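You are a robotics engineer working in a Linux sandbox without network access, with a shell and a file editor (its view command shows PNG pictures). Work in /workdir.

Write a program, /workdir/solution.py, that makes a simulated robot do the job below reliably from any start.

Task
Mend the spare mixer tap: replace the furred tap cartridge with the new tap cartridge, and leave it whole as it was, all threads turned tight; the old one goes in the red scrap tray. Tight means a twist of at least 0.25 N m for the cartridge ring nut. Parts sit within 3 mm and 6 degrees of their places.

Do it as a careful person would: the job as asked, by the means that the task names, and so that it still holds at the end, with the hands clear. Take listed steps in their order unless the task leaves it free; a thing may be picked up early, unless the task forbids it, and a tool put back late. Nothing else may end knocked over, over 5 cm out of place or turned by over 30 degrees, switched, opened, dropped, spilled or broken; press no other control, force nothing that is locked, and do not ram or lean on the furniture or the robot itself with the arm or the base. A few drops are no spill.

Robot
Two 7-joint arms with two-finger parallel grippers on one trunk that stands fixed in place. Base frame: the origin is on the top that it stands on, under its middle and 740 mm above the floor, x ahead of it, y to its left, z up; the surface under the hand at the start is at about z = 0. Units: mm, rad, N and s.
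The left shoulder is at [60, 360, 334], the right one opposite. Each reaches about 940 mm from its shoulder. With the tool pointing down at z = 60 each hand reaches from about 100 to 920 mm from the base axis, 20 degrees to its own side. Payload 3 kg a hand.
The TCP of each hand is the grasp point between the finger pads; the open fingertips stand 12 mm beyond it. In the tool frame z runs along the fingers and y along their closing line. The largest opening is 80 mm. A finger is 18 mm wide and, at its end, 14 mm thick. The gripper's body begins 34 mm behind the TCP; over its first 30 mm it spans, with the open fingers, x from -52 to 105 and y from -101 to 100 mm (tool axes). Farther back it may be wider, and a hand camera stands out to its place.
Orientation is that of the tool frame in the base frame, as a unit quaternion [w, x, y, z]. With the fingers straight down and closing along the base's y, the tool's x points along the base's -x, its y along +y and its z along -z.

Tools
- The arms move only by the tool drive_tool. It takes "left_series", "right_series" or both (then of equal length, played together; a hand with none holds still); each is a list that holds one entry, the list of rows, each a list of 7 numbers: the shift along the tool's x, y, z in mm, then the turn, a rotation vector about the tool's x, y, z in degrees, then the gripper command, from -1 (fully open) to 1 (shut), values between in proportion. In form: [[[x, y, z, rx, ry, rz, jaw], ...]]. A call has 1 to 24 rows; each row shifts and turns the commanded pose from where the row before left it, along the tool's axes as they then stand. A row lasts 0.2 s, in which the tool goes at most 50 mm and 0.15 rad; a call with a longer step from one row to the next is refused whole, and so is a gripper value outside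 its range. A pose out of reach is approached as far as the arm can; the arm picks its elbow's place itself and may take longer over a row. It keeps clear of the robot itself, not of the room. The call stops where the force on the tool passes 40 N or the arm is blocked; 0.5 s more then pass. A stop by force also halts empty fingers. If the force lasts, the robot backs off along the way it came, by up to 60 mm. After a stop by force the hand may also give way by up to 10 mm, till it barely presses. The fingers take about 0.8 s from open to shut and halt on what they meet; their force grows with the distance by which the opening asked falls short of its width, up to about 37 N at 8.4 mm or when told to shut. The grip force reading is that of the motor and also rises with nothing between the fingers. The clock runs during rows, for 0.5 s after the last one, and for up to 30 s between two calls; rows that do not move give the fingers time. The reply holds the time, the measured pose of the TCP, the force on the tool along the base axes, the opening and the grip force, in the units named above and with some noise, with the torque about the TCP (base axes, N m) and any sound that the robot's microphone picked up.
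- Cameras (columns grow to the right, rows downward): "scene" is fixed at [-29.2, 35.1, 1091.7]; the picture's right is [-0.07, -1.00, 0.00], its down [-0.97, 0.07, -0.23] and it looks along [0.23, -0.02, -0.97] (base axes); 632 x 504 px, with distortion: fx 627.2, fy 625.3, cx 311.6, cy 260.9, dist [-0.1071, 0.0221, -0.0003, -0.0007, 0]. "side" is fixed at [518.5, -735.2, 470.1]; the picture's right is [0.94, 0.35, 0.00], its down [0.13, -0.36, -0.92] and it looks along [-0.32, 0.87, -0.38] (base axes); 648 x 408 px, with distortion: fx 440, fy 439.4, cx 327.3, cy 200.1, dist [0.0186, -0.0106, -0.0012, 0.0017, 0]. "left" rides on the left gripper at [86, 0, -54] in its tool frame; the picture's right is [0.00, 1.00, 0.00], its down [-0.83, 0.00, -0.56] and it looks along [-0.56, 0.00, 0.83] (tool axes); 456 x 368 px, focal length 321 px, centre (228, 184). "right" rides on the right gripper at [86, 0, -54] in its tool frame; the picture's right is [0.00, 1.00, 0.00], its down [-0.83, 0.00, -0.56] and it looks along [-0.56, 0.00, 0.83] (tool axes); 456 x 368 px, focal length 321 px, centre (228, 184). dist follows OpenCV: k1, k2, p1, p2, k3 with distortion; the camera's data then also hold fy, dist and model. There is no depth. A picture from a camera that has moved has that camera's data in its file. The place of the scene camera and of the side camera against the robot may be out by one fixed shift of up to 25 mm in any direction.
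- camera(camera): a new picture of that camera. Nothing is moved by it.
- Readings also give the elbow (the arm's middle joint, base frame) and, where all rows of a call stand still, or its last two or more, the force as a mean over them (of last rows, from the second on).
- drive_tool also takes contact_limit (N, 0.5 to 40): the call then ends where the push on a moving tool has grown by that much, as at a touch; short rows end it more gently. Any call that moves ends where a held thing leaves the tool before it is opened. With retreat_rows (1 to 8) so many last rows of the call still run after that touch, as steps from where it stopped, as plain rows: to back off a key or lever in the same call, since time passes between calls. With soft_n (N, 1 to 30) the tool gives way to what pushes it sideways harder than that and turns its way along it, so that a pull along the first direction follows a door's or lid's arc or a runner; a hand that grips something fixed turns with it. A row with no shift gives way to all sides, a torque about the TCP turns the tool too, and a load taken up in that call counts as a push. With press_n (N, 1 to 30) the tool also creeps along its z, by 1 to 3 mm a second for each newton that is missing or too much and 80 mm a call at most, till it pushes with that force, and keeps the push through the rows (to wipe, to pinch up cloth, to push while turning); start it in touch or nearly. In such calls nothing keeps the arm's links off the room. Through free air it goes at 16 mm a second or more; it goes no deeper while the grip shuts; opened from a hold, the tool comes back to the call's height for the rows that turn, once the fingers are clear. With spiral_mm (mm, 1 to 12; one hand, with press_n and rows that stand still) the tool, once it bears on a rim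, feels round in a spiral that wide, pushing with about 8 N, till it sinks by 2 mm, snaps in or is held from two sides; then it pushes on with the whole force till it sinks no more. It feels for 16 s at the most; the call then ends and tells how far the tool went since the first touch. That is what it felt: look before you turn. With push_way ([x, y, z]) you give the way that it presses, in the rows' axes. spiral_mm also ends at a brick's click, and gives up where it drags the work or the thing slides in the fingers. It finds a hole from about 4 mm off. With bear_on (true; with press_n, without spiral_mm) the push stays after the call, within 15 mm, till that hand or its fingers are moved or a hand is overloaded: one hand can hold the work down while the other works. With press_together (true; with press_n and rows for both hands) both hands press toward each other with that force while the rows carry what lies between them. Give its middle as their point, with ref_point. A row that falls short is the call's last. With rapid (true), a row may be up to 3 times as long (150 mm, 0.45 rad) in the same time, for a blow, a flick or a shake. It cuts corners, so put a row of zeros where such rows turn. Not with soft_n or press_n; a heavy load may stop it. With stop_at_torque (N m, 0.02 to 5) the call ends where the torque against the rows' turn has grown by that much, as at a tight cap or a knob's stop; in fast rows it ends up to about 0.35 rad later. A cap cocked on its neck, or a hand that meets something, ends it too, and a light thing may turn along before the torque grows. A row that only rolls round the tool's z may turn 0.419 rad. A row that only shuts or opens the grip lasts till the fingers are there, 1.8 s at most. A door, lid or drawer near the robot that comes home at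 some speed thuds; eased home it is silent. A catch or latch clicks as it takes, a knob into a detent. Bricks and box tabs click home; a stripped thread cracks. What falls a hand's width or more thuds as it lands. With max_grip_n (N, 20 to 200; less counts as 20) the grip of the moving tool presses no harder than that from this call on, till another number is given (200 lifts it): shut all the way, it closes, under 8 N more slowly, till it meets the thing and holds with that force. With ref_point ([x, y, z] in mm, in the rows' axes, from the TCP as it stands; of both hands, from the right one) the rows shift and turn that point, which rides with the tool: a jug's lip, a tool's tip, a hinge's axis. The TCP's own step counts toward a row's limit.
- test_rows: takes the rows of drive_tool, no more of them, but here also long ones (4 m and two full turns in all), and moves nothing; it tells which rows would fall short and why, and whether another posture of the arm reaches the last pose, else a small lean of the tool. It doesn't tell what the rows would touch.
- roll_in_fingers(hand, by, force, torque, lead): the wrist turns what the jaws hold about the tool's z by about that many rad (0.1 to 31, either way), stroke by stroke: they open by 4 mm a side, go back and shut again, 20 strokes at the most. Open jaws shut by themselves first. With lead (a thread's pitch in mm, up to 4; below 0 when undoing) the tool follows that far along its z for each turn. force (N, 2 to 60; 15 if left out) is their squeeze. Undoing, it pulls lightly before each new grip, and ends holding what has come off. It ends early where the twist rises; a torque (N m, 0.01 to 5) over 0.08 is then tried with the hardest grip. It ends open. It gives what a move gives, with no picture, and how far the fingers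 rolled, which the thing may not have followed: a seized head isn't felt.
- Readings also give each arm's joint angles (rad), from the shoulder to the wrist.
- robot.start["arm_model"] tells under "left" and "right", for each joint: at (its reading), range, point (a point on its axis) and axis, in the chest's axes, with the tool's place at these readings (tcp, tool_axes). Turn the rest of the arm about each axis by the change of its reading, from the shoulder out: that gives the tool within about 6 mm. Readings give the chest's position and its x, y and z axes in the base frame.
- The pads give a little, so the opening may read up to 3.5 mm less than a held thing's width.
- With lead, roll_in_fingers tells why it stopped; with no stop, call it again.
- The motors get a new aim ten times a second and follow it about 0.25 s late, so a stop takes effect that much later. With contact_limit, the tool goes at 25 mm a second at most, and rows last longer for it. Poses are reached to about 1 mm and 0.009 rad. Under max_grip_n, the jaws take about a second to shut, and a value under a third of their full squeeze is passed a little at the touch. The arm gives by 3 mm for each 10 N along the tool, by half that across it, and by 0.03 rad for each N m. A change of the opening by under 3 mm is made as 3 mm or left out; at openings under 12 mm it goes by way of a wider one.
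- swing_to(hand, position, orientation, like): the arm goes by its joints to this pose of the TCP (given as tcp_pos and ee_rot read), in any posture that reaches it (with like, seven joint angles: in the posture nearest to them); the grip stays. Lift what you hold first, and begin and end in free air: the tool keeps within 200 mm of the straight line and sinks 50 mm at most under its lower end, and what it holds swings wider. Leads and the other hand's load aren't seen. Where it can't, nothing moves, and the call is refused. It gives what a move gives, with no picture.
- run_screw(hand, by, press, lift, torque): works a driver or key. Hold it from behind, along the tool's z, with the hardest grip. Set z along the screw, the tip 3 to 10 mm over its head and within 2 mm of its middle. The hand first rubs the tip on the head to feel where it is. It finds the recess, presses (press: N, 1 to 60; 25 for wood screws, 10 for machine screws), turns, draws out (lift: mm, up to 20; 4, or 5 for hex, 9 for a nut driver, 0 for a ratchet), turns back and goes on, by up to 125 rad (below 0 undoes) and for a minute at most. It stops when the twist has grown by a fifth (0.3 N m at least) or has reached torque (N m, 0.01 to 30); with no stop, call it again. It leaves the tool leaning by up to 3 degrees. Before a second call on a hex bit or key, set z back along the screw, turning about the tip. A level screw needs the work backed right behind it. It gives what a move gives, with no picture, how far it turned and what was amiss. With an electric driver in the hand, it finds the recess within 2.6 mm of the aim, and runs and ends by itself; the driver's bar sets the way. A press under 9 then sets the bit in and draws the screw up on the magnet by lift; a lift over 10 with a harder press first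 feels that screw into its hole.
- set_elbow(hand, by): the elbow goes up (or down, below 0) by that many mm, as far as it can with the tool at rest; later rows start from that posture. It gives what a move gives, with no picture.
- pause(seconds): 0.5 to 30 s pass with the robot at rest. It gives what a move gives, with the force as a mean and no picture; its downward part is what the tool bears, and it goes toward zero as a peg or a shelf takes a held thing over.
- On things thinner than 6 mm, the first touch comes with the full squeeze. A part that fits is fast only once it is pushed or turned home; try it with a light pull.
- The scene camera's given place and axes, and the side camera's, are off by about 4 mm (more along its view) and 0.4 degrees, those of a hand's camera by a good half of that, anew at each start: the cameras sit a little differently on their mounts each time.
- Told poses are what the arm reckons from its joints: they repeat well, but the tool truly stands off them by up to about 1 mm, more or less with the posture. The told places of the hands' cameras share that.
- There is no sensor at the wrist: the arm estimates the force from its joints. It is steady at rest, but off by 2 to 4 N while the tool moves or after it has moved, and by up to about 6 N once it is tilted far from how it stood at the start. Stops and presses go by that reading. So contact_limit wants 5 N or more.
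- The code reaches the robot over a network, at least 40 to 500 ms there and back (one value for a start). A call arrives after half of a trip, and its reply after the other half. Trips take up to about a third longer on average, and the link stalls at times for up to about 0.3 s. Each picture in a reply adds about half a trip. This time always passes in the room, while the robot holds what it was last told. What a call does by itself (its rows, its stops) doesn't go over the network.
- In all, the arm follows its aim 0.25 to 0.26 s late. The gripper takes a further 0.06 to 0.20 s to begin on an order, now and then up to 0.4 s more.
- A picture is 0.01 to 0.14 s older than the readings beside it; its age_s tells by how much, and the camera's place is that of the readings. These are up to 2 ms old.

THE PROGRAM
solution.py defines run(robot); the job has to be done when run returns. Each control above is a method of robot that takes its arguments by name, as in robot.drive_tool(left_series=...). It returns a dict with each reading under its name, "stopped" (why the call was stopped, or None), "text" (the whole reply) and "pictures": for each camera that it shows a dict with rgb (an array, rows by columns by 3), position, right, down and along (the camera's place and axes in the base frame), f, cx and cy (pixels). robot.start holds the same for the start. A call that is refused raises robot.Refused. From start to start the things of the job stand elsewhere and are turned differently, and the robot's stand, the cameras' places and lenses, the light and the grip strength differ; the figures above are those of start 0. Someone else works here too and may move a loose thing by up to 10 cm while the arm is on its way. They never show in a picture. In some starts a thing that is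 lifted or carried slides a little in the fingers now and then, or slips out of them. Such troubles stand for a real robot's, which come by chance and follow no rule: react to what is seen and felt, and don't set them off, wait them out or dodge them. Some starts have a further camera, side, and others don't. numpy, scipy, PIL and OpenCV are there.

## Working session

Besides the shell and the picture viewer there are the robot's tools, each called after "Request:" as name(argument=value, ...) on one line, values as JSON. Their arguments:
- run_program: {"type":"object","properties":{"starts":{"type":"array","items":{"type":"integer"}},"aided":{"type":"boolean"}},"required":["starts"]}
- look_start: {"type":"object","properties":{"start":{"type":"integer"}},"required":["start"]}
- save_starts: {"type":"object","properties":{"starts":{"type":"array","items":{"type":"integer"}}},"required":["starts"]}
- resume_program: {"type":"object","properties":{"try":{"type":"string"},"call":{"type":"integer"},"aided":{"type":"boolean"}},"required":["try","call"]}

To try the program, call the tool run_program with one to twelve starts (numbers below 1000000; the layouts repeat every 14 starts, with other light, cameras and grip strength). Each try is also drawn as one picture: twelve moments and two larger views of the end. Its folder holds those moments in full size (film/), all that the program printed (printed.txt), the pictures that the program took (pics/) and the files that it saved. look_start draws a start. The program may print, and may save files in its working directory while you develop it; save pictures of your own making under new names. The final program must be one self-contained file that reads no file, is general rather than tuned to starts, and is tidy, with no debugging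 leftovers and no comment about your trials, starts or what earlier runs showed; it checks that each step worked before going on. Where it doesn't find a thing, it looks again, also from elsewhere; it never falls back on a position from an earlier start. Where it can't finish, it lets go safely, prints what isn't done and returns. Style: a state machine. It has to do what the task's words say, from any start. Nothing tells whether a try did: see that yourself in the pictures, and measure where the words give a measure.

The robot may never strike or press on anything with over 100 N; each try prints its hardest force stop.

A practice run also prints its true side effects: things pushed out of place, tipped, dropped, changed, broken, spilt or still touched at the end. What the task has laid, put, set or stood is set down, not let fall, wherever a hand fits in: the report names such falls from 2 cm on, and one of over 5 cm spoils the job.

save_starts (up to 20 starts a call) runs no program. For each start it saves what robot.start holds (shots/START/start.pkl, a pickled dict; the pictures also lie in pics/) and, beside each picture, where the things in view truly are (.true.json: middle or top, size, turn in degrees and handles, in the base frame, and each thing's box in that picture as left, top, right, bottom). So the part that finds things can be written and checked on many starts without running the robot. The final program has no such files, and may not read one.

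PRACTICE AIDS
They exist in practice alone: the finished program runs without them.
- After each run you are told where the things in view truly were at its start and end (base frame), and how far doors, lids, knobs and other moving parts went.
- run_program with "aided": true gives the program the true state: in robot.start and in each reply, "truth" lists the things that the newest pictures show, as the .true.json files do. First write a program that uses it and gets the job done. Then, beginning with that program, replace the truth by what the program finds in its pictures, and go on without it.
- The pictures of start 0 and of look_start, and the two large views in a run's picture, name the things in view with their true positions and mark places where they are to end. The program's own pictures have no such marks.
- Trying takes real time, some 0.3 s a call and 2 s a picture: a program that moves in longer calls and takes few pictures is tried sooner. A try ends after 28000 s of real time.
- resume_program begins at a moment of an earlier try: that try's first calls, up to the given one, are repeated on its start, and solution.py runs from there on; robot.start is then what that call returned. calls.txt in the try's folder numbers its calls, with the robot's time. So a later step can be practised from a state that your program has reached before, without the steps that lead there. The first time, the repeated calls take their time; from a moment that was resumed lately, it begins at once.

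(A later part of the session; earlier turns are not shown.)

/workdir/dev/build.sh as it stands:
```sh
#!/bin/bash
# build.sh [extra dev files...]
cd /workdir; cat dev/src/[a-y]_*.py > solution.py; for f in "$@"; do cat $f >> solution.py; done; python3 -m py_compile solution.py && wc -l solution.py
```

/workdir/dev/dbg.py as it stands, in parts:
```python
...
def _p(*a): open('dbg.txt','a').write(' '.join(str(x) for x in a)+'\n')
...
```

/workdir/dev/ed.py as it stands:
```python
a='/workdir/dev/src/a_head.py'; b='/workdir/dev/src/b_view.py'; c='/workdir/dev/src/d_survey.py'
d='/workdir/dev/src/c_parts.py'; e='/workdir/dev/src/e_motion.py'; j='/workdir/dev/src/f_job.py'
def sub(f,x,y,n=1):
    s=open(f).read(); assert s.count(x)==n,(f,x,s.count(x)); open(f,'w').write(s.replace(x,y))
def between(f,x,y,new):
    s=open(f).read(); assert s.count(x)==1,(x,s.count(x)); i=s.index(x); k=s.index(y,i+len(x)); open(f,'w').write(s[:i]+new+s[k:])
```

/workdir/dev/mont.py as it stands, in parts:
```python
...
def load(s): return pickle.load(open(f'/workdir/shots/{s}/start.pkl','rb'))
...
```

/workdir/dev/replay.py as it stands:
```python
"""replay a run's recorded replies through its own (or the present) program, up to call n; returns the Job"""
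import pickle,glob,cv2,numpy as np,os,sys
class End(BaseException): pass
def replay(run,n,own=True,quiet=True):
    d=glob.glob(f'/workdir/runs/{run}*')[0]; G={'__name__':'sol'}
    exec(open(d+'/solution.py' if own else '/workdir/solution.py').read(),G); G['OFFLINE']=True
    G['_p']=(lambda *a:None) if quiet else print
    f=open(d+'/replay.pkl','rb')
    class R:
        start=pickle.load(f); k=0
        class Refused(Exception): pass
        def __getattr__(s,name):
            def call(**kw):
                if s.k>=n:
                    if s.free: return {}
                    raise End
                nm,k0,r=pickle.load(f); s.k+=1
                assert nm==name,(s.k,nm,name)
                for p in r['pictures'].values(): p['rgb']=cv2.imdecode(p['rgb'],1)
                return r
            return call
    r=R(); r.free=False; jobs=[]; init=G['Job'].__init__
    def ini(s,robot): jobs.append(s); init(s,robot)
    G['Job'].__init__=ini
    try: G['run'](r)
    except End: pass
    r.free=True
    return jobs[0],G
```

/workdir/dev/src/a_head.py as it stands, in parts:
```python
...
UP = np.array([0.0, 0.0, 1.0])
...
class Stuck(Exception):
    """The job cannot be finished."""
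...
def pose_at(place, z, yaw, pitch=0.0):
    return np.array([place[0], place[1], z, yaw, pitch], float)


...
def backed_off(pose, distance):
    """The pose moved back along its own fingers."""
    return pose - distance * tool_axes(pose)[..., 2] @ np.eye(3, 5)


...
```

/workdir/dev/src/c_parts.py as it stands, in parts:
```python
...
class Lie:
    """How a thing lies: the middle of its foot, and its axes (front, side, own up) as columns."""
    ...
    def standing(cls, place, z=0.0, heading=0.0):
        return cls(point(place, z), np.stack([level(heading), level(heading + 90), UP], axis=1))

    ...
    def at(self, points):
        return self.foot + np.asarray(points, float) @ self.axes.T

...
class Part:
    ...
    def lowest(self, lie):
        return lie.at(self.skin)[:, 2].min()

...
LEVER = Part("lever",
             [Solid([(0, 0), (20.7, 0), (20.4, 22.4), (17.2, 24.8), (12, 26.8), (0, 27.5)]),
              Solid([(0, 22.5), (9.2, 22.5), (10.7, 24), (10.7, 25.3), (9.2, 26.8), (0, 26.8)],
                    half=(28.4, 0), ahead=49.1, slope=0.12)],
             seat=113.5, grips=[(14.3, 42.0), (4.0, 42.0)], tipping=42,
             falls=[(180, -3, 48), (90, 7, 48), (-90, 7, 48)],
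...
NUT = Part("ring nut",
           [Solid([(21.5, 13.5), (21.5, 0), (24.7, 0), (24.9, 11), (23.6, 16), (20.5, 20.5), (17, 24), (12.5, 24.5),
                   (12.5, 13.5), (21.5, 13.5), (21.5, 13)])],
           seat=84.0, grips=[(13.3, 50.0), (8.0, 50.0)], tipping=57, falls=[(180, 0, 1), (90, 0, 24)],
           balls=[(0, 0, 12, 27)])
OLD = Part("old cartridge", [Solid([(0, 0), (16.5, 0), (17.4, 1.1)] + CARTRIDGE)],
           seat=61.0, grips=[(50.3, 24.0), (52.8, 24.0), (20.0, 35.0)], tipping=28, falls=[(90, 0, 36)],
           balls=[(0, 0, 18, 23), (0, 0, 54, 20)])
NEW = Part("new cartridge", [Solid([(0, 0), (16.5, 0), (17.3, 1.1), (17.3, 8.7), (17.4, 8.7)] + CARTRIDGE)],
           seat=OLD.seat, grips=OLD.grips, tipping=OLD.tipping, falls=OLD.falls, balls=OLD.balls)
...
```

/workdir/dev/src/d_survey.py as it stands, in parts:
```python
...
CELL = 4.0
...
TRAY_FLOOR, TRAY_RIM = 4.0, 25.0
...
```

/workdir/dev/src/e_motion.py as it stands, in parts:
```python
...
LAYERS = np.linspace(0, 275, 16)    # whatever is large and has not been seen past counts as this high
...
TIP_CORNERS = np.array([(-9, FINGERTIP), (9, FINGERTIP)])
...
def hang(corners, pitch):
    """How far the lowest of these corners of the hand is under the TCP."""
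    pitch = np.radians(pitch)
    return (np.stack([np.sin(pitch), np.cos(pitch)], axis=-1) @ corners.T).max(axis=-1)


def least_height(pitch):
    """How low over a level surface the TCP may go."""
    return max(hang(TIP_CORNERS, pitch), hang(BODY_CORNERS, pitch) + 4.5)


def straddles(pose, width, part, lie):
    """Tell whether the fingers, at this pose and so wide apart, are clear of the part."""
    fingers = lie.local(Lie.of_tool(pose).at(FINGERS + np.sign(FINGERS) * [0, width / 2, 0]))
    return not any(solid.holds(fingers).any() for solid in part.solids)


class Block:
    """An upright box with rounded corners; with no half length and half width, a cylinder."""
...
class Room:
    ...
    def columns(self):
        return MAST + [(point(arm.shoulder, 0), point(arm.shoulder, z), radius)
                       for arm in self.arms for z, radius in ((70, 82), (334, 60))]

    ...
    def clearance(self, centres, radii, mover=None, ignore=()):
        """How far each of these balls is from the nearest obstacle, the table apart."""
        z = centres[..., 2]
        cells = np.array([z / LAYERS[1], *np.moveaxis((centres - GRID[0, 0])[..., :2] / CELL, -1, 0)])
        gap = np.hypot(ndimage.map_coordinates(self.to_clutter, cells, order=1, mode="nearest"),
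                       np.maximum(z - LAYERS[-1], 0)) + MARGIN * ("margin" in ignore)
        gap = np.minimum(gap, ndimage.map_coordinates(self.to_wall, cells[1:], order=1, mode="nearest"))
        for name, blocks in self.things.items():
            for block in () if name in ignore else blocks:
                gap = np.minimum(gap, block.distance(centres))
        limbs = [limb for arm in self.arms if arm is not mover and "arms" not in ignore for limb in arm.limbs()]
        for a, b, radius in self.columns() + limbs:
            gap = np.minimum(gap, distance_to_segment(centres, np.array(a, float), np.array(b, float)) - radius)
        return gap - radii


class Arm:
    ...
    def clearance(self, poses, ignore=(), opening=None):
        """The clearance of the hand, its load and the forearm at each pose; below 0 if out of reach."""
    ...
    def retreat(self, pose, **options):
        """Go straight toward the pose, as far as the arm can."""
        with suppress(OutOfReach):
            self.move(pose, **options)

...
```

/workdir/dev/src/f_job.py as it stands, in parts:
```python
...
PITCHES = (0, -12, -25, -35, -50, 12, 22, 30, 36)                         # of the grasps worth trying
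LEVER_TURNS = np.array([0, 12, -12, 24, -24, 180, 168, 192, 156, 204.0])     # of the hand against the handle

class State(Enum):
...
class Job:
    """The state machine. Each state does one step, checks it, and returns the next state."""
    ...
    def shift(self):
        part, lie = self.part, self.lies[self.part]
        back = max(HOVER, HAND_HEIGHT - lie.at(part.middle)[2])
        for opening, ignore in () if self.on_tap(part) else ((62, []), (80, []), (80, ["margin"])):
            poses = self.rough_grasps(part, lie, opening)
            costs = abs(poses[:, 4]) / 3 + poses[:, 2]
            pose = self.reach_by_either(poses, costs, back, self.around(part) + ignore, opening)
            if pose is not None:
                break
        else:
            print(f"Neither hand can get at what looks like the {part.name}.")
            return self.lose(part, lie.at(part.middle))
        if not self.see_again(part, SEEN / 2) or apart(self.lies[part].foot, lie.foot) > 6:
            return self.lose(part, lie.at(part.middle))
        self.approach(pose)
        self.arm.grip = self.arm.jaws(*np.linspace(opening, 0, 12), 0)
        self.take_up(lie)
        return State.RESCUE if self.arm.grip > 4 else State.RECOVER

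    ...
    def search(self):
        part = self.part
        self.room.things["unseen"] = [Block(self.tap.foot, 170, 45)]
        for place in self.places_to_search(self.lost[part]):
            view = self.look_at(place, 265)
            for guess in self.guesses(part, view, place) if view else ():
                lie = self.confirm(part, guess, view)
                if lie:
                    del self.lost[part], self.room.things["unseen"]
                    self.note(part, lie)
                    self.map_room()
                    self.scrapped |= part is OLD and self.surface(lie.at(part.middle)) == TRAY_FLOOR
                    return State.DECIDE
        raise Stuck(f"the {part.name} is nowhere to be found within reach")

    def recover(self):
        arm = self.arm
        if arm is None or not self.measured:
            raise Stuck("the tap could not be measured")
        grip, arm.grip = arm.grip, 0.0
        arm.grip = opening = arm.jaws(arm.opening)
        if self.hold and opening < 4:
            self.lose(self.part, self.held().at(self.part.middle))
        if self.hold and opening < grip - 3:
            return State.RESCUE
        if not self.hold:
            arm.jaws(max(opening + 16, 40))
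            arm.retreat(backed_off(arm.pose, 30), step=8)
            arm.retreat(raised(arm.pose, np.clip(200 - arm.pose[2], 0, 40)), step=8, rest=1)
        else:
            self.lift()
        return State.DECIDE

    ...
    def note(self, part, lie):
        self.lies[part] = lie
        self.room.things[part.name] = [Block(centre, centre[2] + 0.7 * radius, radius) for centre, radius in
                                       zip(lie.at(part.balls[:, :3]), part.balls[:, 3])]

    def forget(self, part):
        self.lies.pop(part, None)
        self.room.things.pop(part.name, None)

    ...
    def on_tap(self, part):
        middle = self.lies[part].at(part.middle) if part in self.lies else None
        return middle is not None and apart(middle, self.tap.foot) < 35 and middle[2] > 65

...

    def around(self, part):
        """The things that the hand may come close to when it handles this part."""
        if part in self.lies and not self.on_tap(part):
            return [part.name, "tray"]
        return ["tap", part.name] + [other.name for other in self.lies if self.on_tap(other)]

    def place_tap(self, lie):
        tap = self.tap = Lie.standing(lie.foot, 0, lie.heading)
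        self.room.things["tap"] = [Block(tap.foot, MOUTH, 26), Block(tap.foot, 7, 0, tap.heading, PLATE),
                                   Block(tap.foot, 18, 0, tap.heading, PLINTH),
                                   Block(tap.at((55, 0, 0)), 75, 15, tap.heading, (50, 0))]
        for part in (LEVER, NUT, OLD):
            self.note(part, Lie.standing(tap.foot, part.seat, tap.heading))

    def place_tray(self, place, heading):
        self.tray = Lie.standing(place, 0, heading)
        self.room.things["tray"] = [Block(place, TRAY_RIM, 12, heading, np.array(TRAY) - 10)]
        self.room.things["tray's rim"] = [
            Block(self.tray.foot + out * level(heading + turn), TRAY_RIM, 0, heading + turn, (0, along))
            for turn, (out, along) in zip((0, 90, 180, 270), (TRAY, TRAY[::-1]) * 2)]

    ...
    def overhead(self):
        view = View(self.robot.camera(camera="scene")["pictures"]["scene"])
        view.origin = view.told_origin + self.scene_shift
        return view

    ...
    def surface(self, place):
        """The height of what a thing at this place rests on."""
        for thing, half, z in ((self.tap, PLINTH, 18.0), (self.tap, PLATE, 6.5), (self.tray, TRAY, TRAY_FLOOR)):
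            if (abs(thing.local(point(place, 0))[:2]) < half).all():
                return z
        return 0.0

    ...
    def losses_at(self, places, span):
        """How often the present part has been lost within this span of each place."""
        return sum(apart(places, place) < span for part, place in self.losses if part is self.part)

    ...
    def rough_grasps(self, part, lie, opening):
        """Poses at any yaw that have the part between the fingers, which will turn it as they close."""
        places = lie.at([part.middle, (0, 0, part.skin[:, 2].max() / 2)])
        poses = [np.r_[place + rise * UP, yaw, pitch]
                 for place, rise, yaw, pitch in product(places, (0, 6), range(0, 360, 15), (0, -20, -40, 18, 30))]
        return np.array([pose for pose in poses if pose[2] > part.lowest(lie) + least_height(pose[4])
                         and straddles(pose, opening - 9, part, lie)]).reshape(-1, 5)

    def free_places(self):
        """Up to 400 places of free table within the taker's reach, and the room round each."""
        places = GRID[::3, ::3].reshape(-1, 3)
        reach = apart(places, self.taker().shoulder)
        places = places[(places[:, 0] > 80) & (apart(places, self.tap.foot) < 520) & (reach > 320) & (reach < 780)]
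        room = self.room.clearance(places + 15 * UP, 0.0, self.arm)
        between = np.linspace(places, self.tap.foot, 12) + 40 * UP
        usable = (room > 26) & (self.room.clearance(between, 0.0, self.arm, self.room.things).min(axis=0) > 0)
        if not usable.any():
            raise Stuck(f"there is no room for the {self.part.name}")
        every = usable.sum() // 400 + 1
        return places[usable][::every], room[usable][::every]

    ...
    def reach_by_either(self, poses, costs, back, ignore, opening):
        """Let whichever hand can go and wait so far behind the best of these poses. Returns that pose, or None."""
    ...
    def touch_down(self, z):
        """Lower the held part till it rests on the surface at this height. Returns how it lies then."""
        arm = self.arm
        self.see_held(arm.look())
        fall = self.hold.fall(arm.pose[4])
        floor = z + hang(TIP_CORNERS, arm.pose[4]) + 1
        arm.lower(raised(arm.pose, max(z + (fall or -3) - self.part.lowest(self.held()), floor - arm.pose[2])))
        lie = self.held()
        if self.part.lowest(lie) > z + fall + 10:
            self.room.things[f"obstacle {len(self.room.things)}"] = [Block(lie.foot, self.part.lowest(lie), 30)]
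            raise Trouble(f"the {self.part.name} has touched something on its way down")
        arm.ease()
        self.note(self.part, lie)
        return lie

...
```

```bash
cd /workdir/dev; cat > /tmp/x.py <<'EOF'
from ed import *
sub(e,'''        for a, b, radius in self.columns() + limbs:
''','''        for a, b, radius in () if "robot" in ignore else self.columns() + limbs:
''')
between(j,'''        for opening, ignore in () if self.on_tap(part) else''','''            pose = self.reach_by_either(poses, costs, back, self.around(part) + ignore''','''        for opening, ignore in () if self.on_tap(part) else LAST_RESORTS:
            poses = self.rough_grasps(part, lie, opening)
            costs = abs(poses[:, 4]) / 3 + poses[:, 2]
            if "robot" in ignore:
                costs = -2 * self.room.clearance(backed_off(poses, 90)[:, :3], 0.0, self.arm)
''')
sub(j,'''LEVER_TURNS = np.array(''','''LAST_RESORTS = ((62, []), (80, []), (80, ["margin"]), (80, ["margin", "robot"]))    # openings, and what to disregard
LEVER_TURNS = np.array(''')
between(j,'''        poses = [np.r_[place + rise * UP, yaw, pitch]
''','''    def free_places''','''        poses = [pose_at(place, max(place[2] + rise, part.lowest(lie) + least_height(pitch) + 0.5), yaw, pitch)
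                 for place, rise, yaw, pitch in product(places, (0, 6), range(0, 360, 15), (0, -20, -40, 18, 30, 40))
                 if part.lowest(lie) + least_height(pitch) - hang(TIP_CORNERS, pitch) < place[2] - 2]
        poses = [pose for pose in poses if straddles(pose, opening - 9, part, lie)]
        return np.unique(np.reshape(poses, (-1, 5)), axis=0)

''')
sub(j,'''                    self.scrapped |= part is OLD and self.surface(lie.at(part.middle)) == TRAY_FLOOR
''','''                    self.scrapped |= part is OLD and self.settled_in_tray(lie)
''')
sub(j,'''    def around(self, part):''','''    def settled_in_tray(self, lie):
        """Tell whether the old cartridge is in the tray: clear of the rim, or else not to be laid any better."""
        middle = lie.at(OLD.middle)
        leaning = 10 < lie.tilt < 80
        return self.surface(middle) == TRAY_FLOOR and (not leaning or self.losses_at(middle, 60) > 1)

    def around(self, part):''')
sub(j,'''        if arm is None or not self.measured:
            raise Stuck("the tap could not be measured")
''','''        if not self.measured:
            for arm in self.arms:
                if arm.reply.get("stopped") and arm.barred:
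                    self.note_obstacle(arm.barred[-1], 1000)
                    arm.retreat(arm.home)
            return State.SURVEY
''')
sub(j,'''            self.room.things[f"obstacle {len(self.room.things)}"] = [Block(lie.foot, self.part.lowest(lie), 30)]
''','''            self.note_obstacle(lie.foot, self.part.lowest(lie))
''')
sub(j,'''    def forget(self, part):''','''    def note_obstacle(self, place, height):
        self.room.things.setdefault("obstacles", []).append(Block(place, height, 30))

    def forget(self, part):''')
EOF
PYTHONPATH=. python3 /tmp/x.py; cat > /tmp/mk.py <<'EOF'
import sys,zlib,base64; sys.path.insert(0,'/workdir/dev')
from replay import *
J,G=replay('085_start301',216)
S=dict(wall=J.room.to_wall.astype(np.float16),cl=np.packbits(J.room.to_clutter>0),tap=(J.tap.foot,J.tap.heading),tray=(J.tray.foot,J.tray.heading),mount=J.worker.mount,strokes=J.strokes,lever=J.lever_costs,shift=J.scene_shift,lie=pickle.load(open('/tmp/lie.pkl','rb')),back=J.arms[1].way_back)
open('/workdir/dev/state301.py','w').write(f'''
import zlib,base64
_S=pickle.loads(zlib.decompress(base64.b64decode({base64.b64encode(zlib.compress(pickle.dumps(S)))!r})))
def _survey(J):
    S=_S; J.arms.reverse(); J.arm=J.worker=J.scrapper=J.arms[0]; J.arm.mount=S['mount']; J.arms[1].way_back=S['back']; J.arm.home=np.array([483,-35,430,0,0.])
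    J.room.to_wall=S['wall'].astype(float); J.room.to_clutter=ndimage.distance_transform_edt(np.unpackbits(S['cl']).reshape(16,250,425),sampling=(LAYERS[1],CELL,CELL))
    J.place_tap(Lie.standing(S['tap'][0],0,S['tap'][1])); J.place_tray(*S['tray']); J.strokes,J.lever_costs,J.scene_shift=S['strokes'],S['lever'],S['shift']
    for p in(LEVER,NUT,OLD): J.forget(p)
    J.note(NUT,Lie.standing((343,-59))); J.note(LEVER,Lie.standing((215,0))); J.note(NEW,Lie(*S['lie'])); J.measured=J.scrapped=True; J.axis=J.tap.foot; J.screwed=0.
    J.map_room=lambda:None; J.overheads=[J.overhead()]
    return State.DECIDE
Job.survey=_survey
_mt=Job.mount
def _stop(J): _p('MOUNT reached'); return State.DONE
Job.mount=_stop
''')
EOF
python3 /tmp/mk.py; ./build.sh dev/log.py dev/dbg.py dev/state301.py
```

```text
scrap: the part has slipped
Looking for the old cartridge.
scrap: the part has slipped
Looking for the old cartridge.
2101 solution.py
```

Request:
resume_program(try="083_start301", call=245)

```text
start 301: the program ran to its end; ended at 1020 s after 357 calls; force stops 0; side effects: none; picture: runs/087_start301/film.png
truly, at the start (base frame, mm): new tap cartridge middle [103.0, 79.0, 34.0], turned 28.0 degrees; cartridge ring nut middle [260.0, 140.0, 96.0], turned -180.0 degrees; mixer lever middle [260.0, 174.0, 129.0], turned -180.0 degrees; scrap dish top [255.0, -360.0, 4.0], turned -90.0 degrees; leaflet middle [553.0, -47.0, 133.0], turned -87.0 degrees; hobby tool box lid middle [684.0, 490.0, 167.0], turned to -0.0 degrees (shut 0.0, open 105.0); third socket switch middle [809.0, -405.0, 287.0], turned to -7.0 degrees (shut -7.0, open 7.0); hobby tool box middle [685.0, 490.0, 62.0], turned -90.0 degrees
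truly, at the end (base frame, mm): new tap cartridge middle [74.0, 249.0, 17.0], turned 141.0 degrees; cartridge ring nut middle [343.0, -59.0, 13.0], turned 148.0 degrees; mixer lever middle [211.0, -21.0, 17.0], turned 67.0 degrees; furred tap cartridge middle [237.0, -360.0, 38.0], turned 106.0 degrees; scrap dish top [255.0, -360.0, 4.0], turned -90.0 degrees; fourth socket switch middle [809.0, -435.0, 287.0], turned to 7.0 degrees (shut -7.0, open 7.0); third socket switch middle [809.0, -405.0, 287.0], turned to -7.0 degrees (shut -7.0, open 7.0)
truly, parts that move: hobby tool box lid turns from 0 (shut) to 105 (open) degrees: -0 at the start, -0 to -0 on the way, -0 at the end; third socket switch turns from -7 (shut) to 7 (open) degrees: -7 at the start, -7 to -7 on the way, -7 at the end; fourth socket switch turns from -7 (shut) to 7 (open) degrees: 7 at the start, 7 to 7 on the way, 7 at the end
Looking for the new cartridge.
Looking for the new cartridge.
Looking for the new cartridge.
Giving up: the new cartridge is nowhere to be found within reach.
Not done: the new cartridge is not fitted; the ring nut is not fitted; the lever is not fitted
```

```bash
cd /workdir/dev; ./build.sh; awk '/ test short/{n++; last=$0; next} {if(n){print "   ("n" short) " substr(last,1,130); n=0}; print substr($0,1,150)}' ../runs/087_start301/dbg.txt | head -50
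```

```text
1997 solution.py
  1 pic scene ['_survey', 'run'] 
1 t444 FETCH new cartridge right
1 t444 SHIFT new cartridge right
  3 drive r t450 [ 454.9 -502.6  431.7] -19.9 0.0 F[-0.2  2.2 -1.8] Mz-0.11 o79.9 g0 q3 -0.0  
  4 drive r t451 [ 454.4 -502.9  429.8] -19.9 0.0 F[ 0.6  1.6 -1.4] Mz0.05 o79.9 g0 q3 -0.0  
  5 swing r t453 [ 455.1 -503.7  429.8] -19.9 0.0 F[ 0.2  1.  -1.4] Mz-0.12 o79.9 g0 q3 -0.0  
  6 swing l t455 [ 70.9 812.9 430.5] 88.9 -0.2 F[-0.7 -1.3  0.2] Mz0.08 o79.9 g0 q3 -0.0  
  7 swing l t457 [304.8 701.2 430. ] 54.4 -0.2 F[-0.3 -0.2 -0.1] Mz-0.01 o79.9 g0 q3 -0.0  
  8 swing l t459 [454.9 502.9 429.6] 20.0 -0.1 F[-0.3 -2.   0. ] Mz-0.07 o79.9 g0 q3 -0.0  
  9 drive l t460 [454.8 503.2 429.5] 20.1 -0.1 F[-0.2 -2.1  0.1] Mz-0.07 o61.9 g0 q3 -0.0  
   (5 short)   14 test short ["row 12 (row 12: the arm would meet the robot's body; short by 62.0 mm and 0.0 rad; no clear posture reaches the 
  16 drive l t466 [382.8 260.6 317.5] -172.5 0.1 F[ 0.3 -1.  -1.4] Mz-0.19 o61.9 g0 q3 -0.2  
  17 drive l t470 [ 63.9 180.   97.4] 89.6 40.2 F[-0.7 -2.  -1. ] Mz-0.02 o61.9 g0 q3 0.1  
  18 drive l t471 [ 64.7 179.7  96.7] 90.2 39.7 F[-1.  -1.4  0.1] Mz0.08 o61.9 g0 q3 0.1  
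  19 pic left ['see_again', 'g'] 
    19 see_again True new cartridge [ 50.3 216.4  17.3] h-213 t90 share 0.39
   PRINT Looking for the new cartridge.
19 t471 SEARCH new cartridge left
  21 drive l t474 [ 65.2 181.  430.3] 90.3 39.3 F[-1.8 -3.3 -1.2] Mz-0.18 o61.9 g0 q3 0.1  
  22 drive l t479 [379.1 258.7 430.3] -81.1 14.2 F[-0.3 -1.   0. ] Mz-0.01 o61.9 g0 q3 -0.0  
  23 drive l t483 [453.3 508.1 429.4] 20.4 0.1 F[ 1.1 -1.5 -0.5] Mz-0.09 o61.9 g0 q3 0.0  
  24 drive l t484 [454.  502.8 430.7] 20.0 0.1 F[-0.7 -1.9 -1. ] Mz0.07 o61.9 g0 q3 0.1  
  25 drive l t485 [454.9 503.5 429.4] 20.0 0.1 F[-0.9 -1.3 -0.4] Mz0.12 o61.9 g0 q3 0.1  
  26 swing l t486 [455.1 503.2 430.3] 20.0 -0.2 F[ 0.2 -1.8 -0.5] Mz-0.13 o61.9 g0 q3 -0.0  
  27 drive l t496 [306.5 699.9 429.6] 54.1 0.2 F[ 0.2 -1.6 -0.3] Mz0.08 o61.9 g0 q3 -0.3  
  28 swing l t498 [306.4 700.  429.7] 54.1 0.2 F[-0.1 -1.6 -0.2] Mz-0.03 o61.9 g0 q3 -0.0  
  29 drive l t508 [ 73.9 811.5 430.3] 88.2 0.0 F[-0.3 -1.9 -0.9] Mz-0.01 o61.9 g0 q3 -0.3  
  30 swing l t510 [ 74.4 811.4 429.6] 88.1 0.0 F[ 0.2 -1.2  0.2] Mz0.06 o61.9 g0 q3 -0.0  
  31 drive l t522 [-201.4  774.6  430.1] 122.1 -0.2 F[-0.1 -1.1  0.2] Mz-0.03 o61.9 g0 q3 -0.3  
  32 swing l t523 [-201.2  774.6  429.7] 122.1 -0.2 F[-0.5 -1.6  0.3] Mz0.16 o61.9 g0 q3 -0.1  
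  33 drive r t524 [ 455.1 -503.7  429.8] -19.9 0.0 F[ 0.3  0.5 -0.9] Mz-0.02 o79.9 g0 q3 -0.0  
  35 drive r t530 [119.9 180.8 429.9] 134.8 0.0 F[-0.2  0.3  0.4] Mz-0.04 o79.9 g0 q3 0.8  
  36 drive r t532 [119.5 180.7 167.3] 134.8 0.1 F[-0.4 -1.  -1.7] Mz0.08 o79.9 g0 q3 0.8  
  37 set_e r t533 [119.5 180.8 167.5] 134.8 0.1 F[-0.4 -0.2 -1.2] Mz-0.18 o79.9 g0 q3 0.7  
  38 pic right ['look_at', 'search'] 
    38 guesses  [([53.0, 222.0, 17.0], 90)] share 0.17
  39 drive r t535 [119.5 180.8 167.5] 134.8 0.1 F[-0.4 -0.2 -1.2] Mz-0.18 o79.9 g0 q3 0.7  
   (8 short)   47 test short ["row 10, 11 (row 10: the arm would meet the robot's body; short by 4.0 mm and 0.122 rad; no clear posture reaches
  49 drive r t538 [ 58.7 213.8 166.9] 75.0 -0.1 F[-0.1 -0.8  0.1] Mz-0.12 o79.9 g0 q3 0.5  
  50 drive r t540 [ 58.4 214.1 107.5] 75.3 -0.1 F[ 0.3 -0.5 -1.6] Mz-0.2 o79.9 g0 q3 0.5  
  51 drive r t541 [ 58.4 214.1 107.5] 75.2 -0.1 F[ 0.6 -0.5 -1.9] Mz-0.2 o79.9 g0 q3 0.5  
  52 drive r t542 [ 58.4 214.1 107.5] 75.2 -0.1 F[ 0.6 -0.5 -1.9] Mz-0.2 o79.9 g0 q3 0.5  
  53 pic right ['look_at', 'confirm'] 
    53 confirm  new cartridge [ 52.4 222.2  17.3] h-212 t90 share 0.44
53 t542 FETCH new cartridge right
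53 t542 SHIFT new cartridge right
  55 drive r t548 [ 454.7 -503.9  432.1] -19.8 -0.0 F[-0.9  1.7 -0.4] Mz-0.02 o79.9 g0 q3 -0.3  
  56 drive r t549 [ 454.8 -504.3  430.4] -20.3 0.1 F[-0.5  0.6  0.2] Mz0.03 o79.9 g0 q3 -0.3  
  57 swing r t551 [ 454.3 -503.4  430.1] -20.3 -0.0 F[-0.7 -0.3  0.7] Mz-0.01 o79.9 g0 q3 -0.0  
  58 swing l t552 [ 75.4 811.4 430.3] 88.2 0.0 F[-1.4 -1.8  0.2] Mz0.01 o61.9 g0 q3 -0.0  
```

```bash
cd /workdir; ls; ls dev dev/src; wc -l dev/src/* solution.py; cat dev/build.sh
```

```text
__pycache__
dev
pics
runs
shots
solution.py
start0
dev:
aft.py
blind.py
build.sh
c.sh
calls.py
dbg.py
dims.pkl
dims2.pkl
drop.py
drop2.py
ed.py
final_061.py
final_073.py
final_083.py
hand.py
k1.py
kin.py
lat.py
lat2.py
lever.pkl
lg.py
lib0.py
lib1.py
log.py
m1.png
m2.png
m3.png
mk_mounts.py
mont.py
mounts.pkl
mounts3.pkl
p.py
pr.sh
probe.py
pv.py
rb.py
rel.py
replay.py
s.sh
sh.py
snap.py
spoil.py
spoil2.py
src
src_v1
src_v2
src_v3
src_v4
src_v5
src_v6
src_v7
state301.py
stub.py
t0.py
t1.py
t10.py
t11.py
t12.py
t13.py
t14.py
t15.py
t16.py
t17.py
t18.py
t19.py
t2.py
t20.py
t21.py
t22.py
t23.py
t24.py
t25.py
t26.py
t27.py
t28.py
t29.py
t3.py
t30.py
t31.py
t32.py
t33.py
t34.py
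t35.py
t36.py
t37.py
t4.py
t40.py
t41.py
t42.py
t43.py
t44.py
t5.py
t6.py
t7.py
t8.py
t9.py
x1.py
x2.py
x3.py
x4.py

dev/src:
a_head.py
b_view.py
c_parts.py
d_survey.py
e_motion.py
f_job.py
   105 dev/src/a_head.py
   120 dev/src/b_view.py
   273 dev/src/c_parts.py
    88 dev/src/d_survey.py
   494 dev/src/e_motion.py
   917 dev/src/f_job.py
  1997 solution.py
  3994 total
#!/bin/bash
# build.sh [extra dev files...]
cd /workdir; cat dev/src/[a-y]_*.py > solution.py; for f in "$@"; do cat $f >> solution.py; done; python3 -m py_compile solution.py && wc -l solution.py
```

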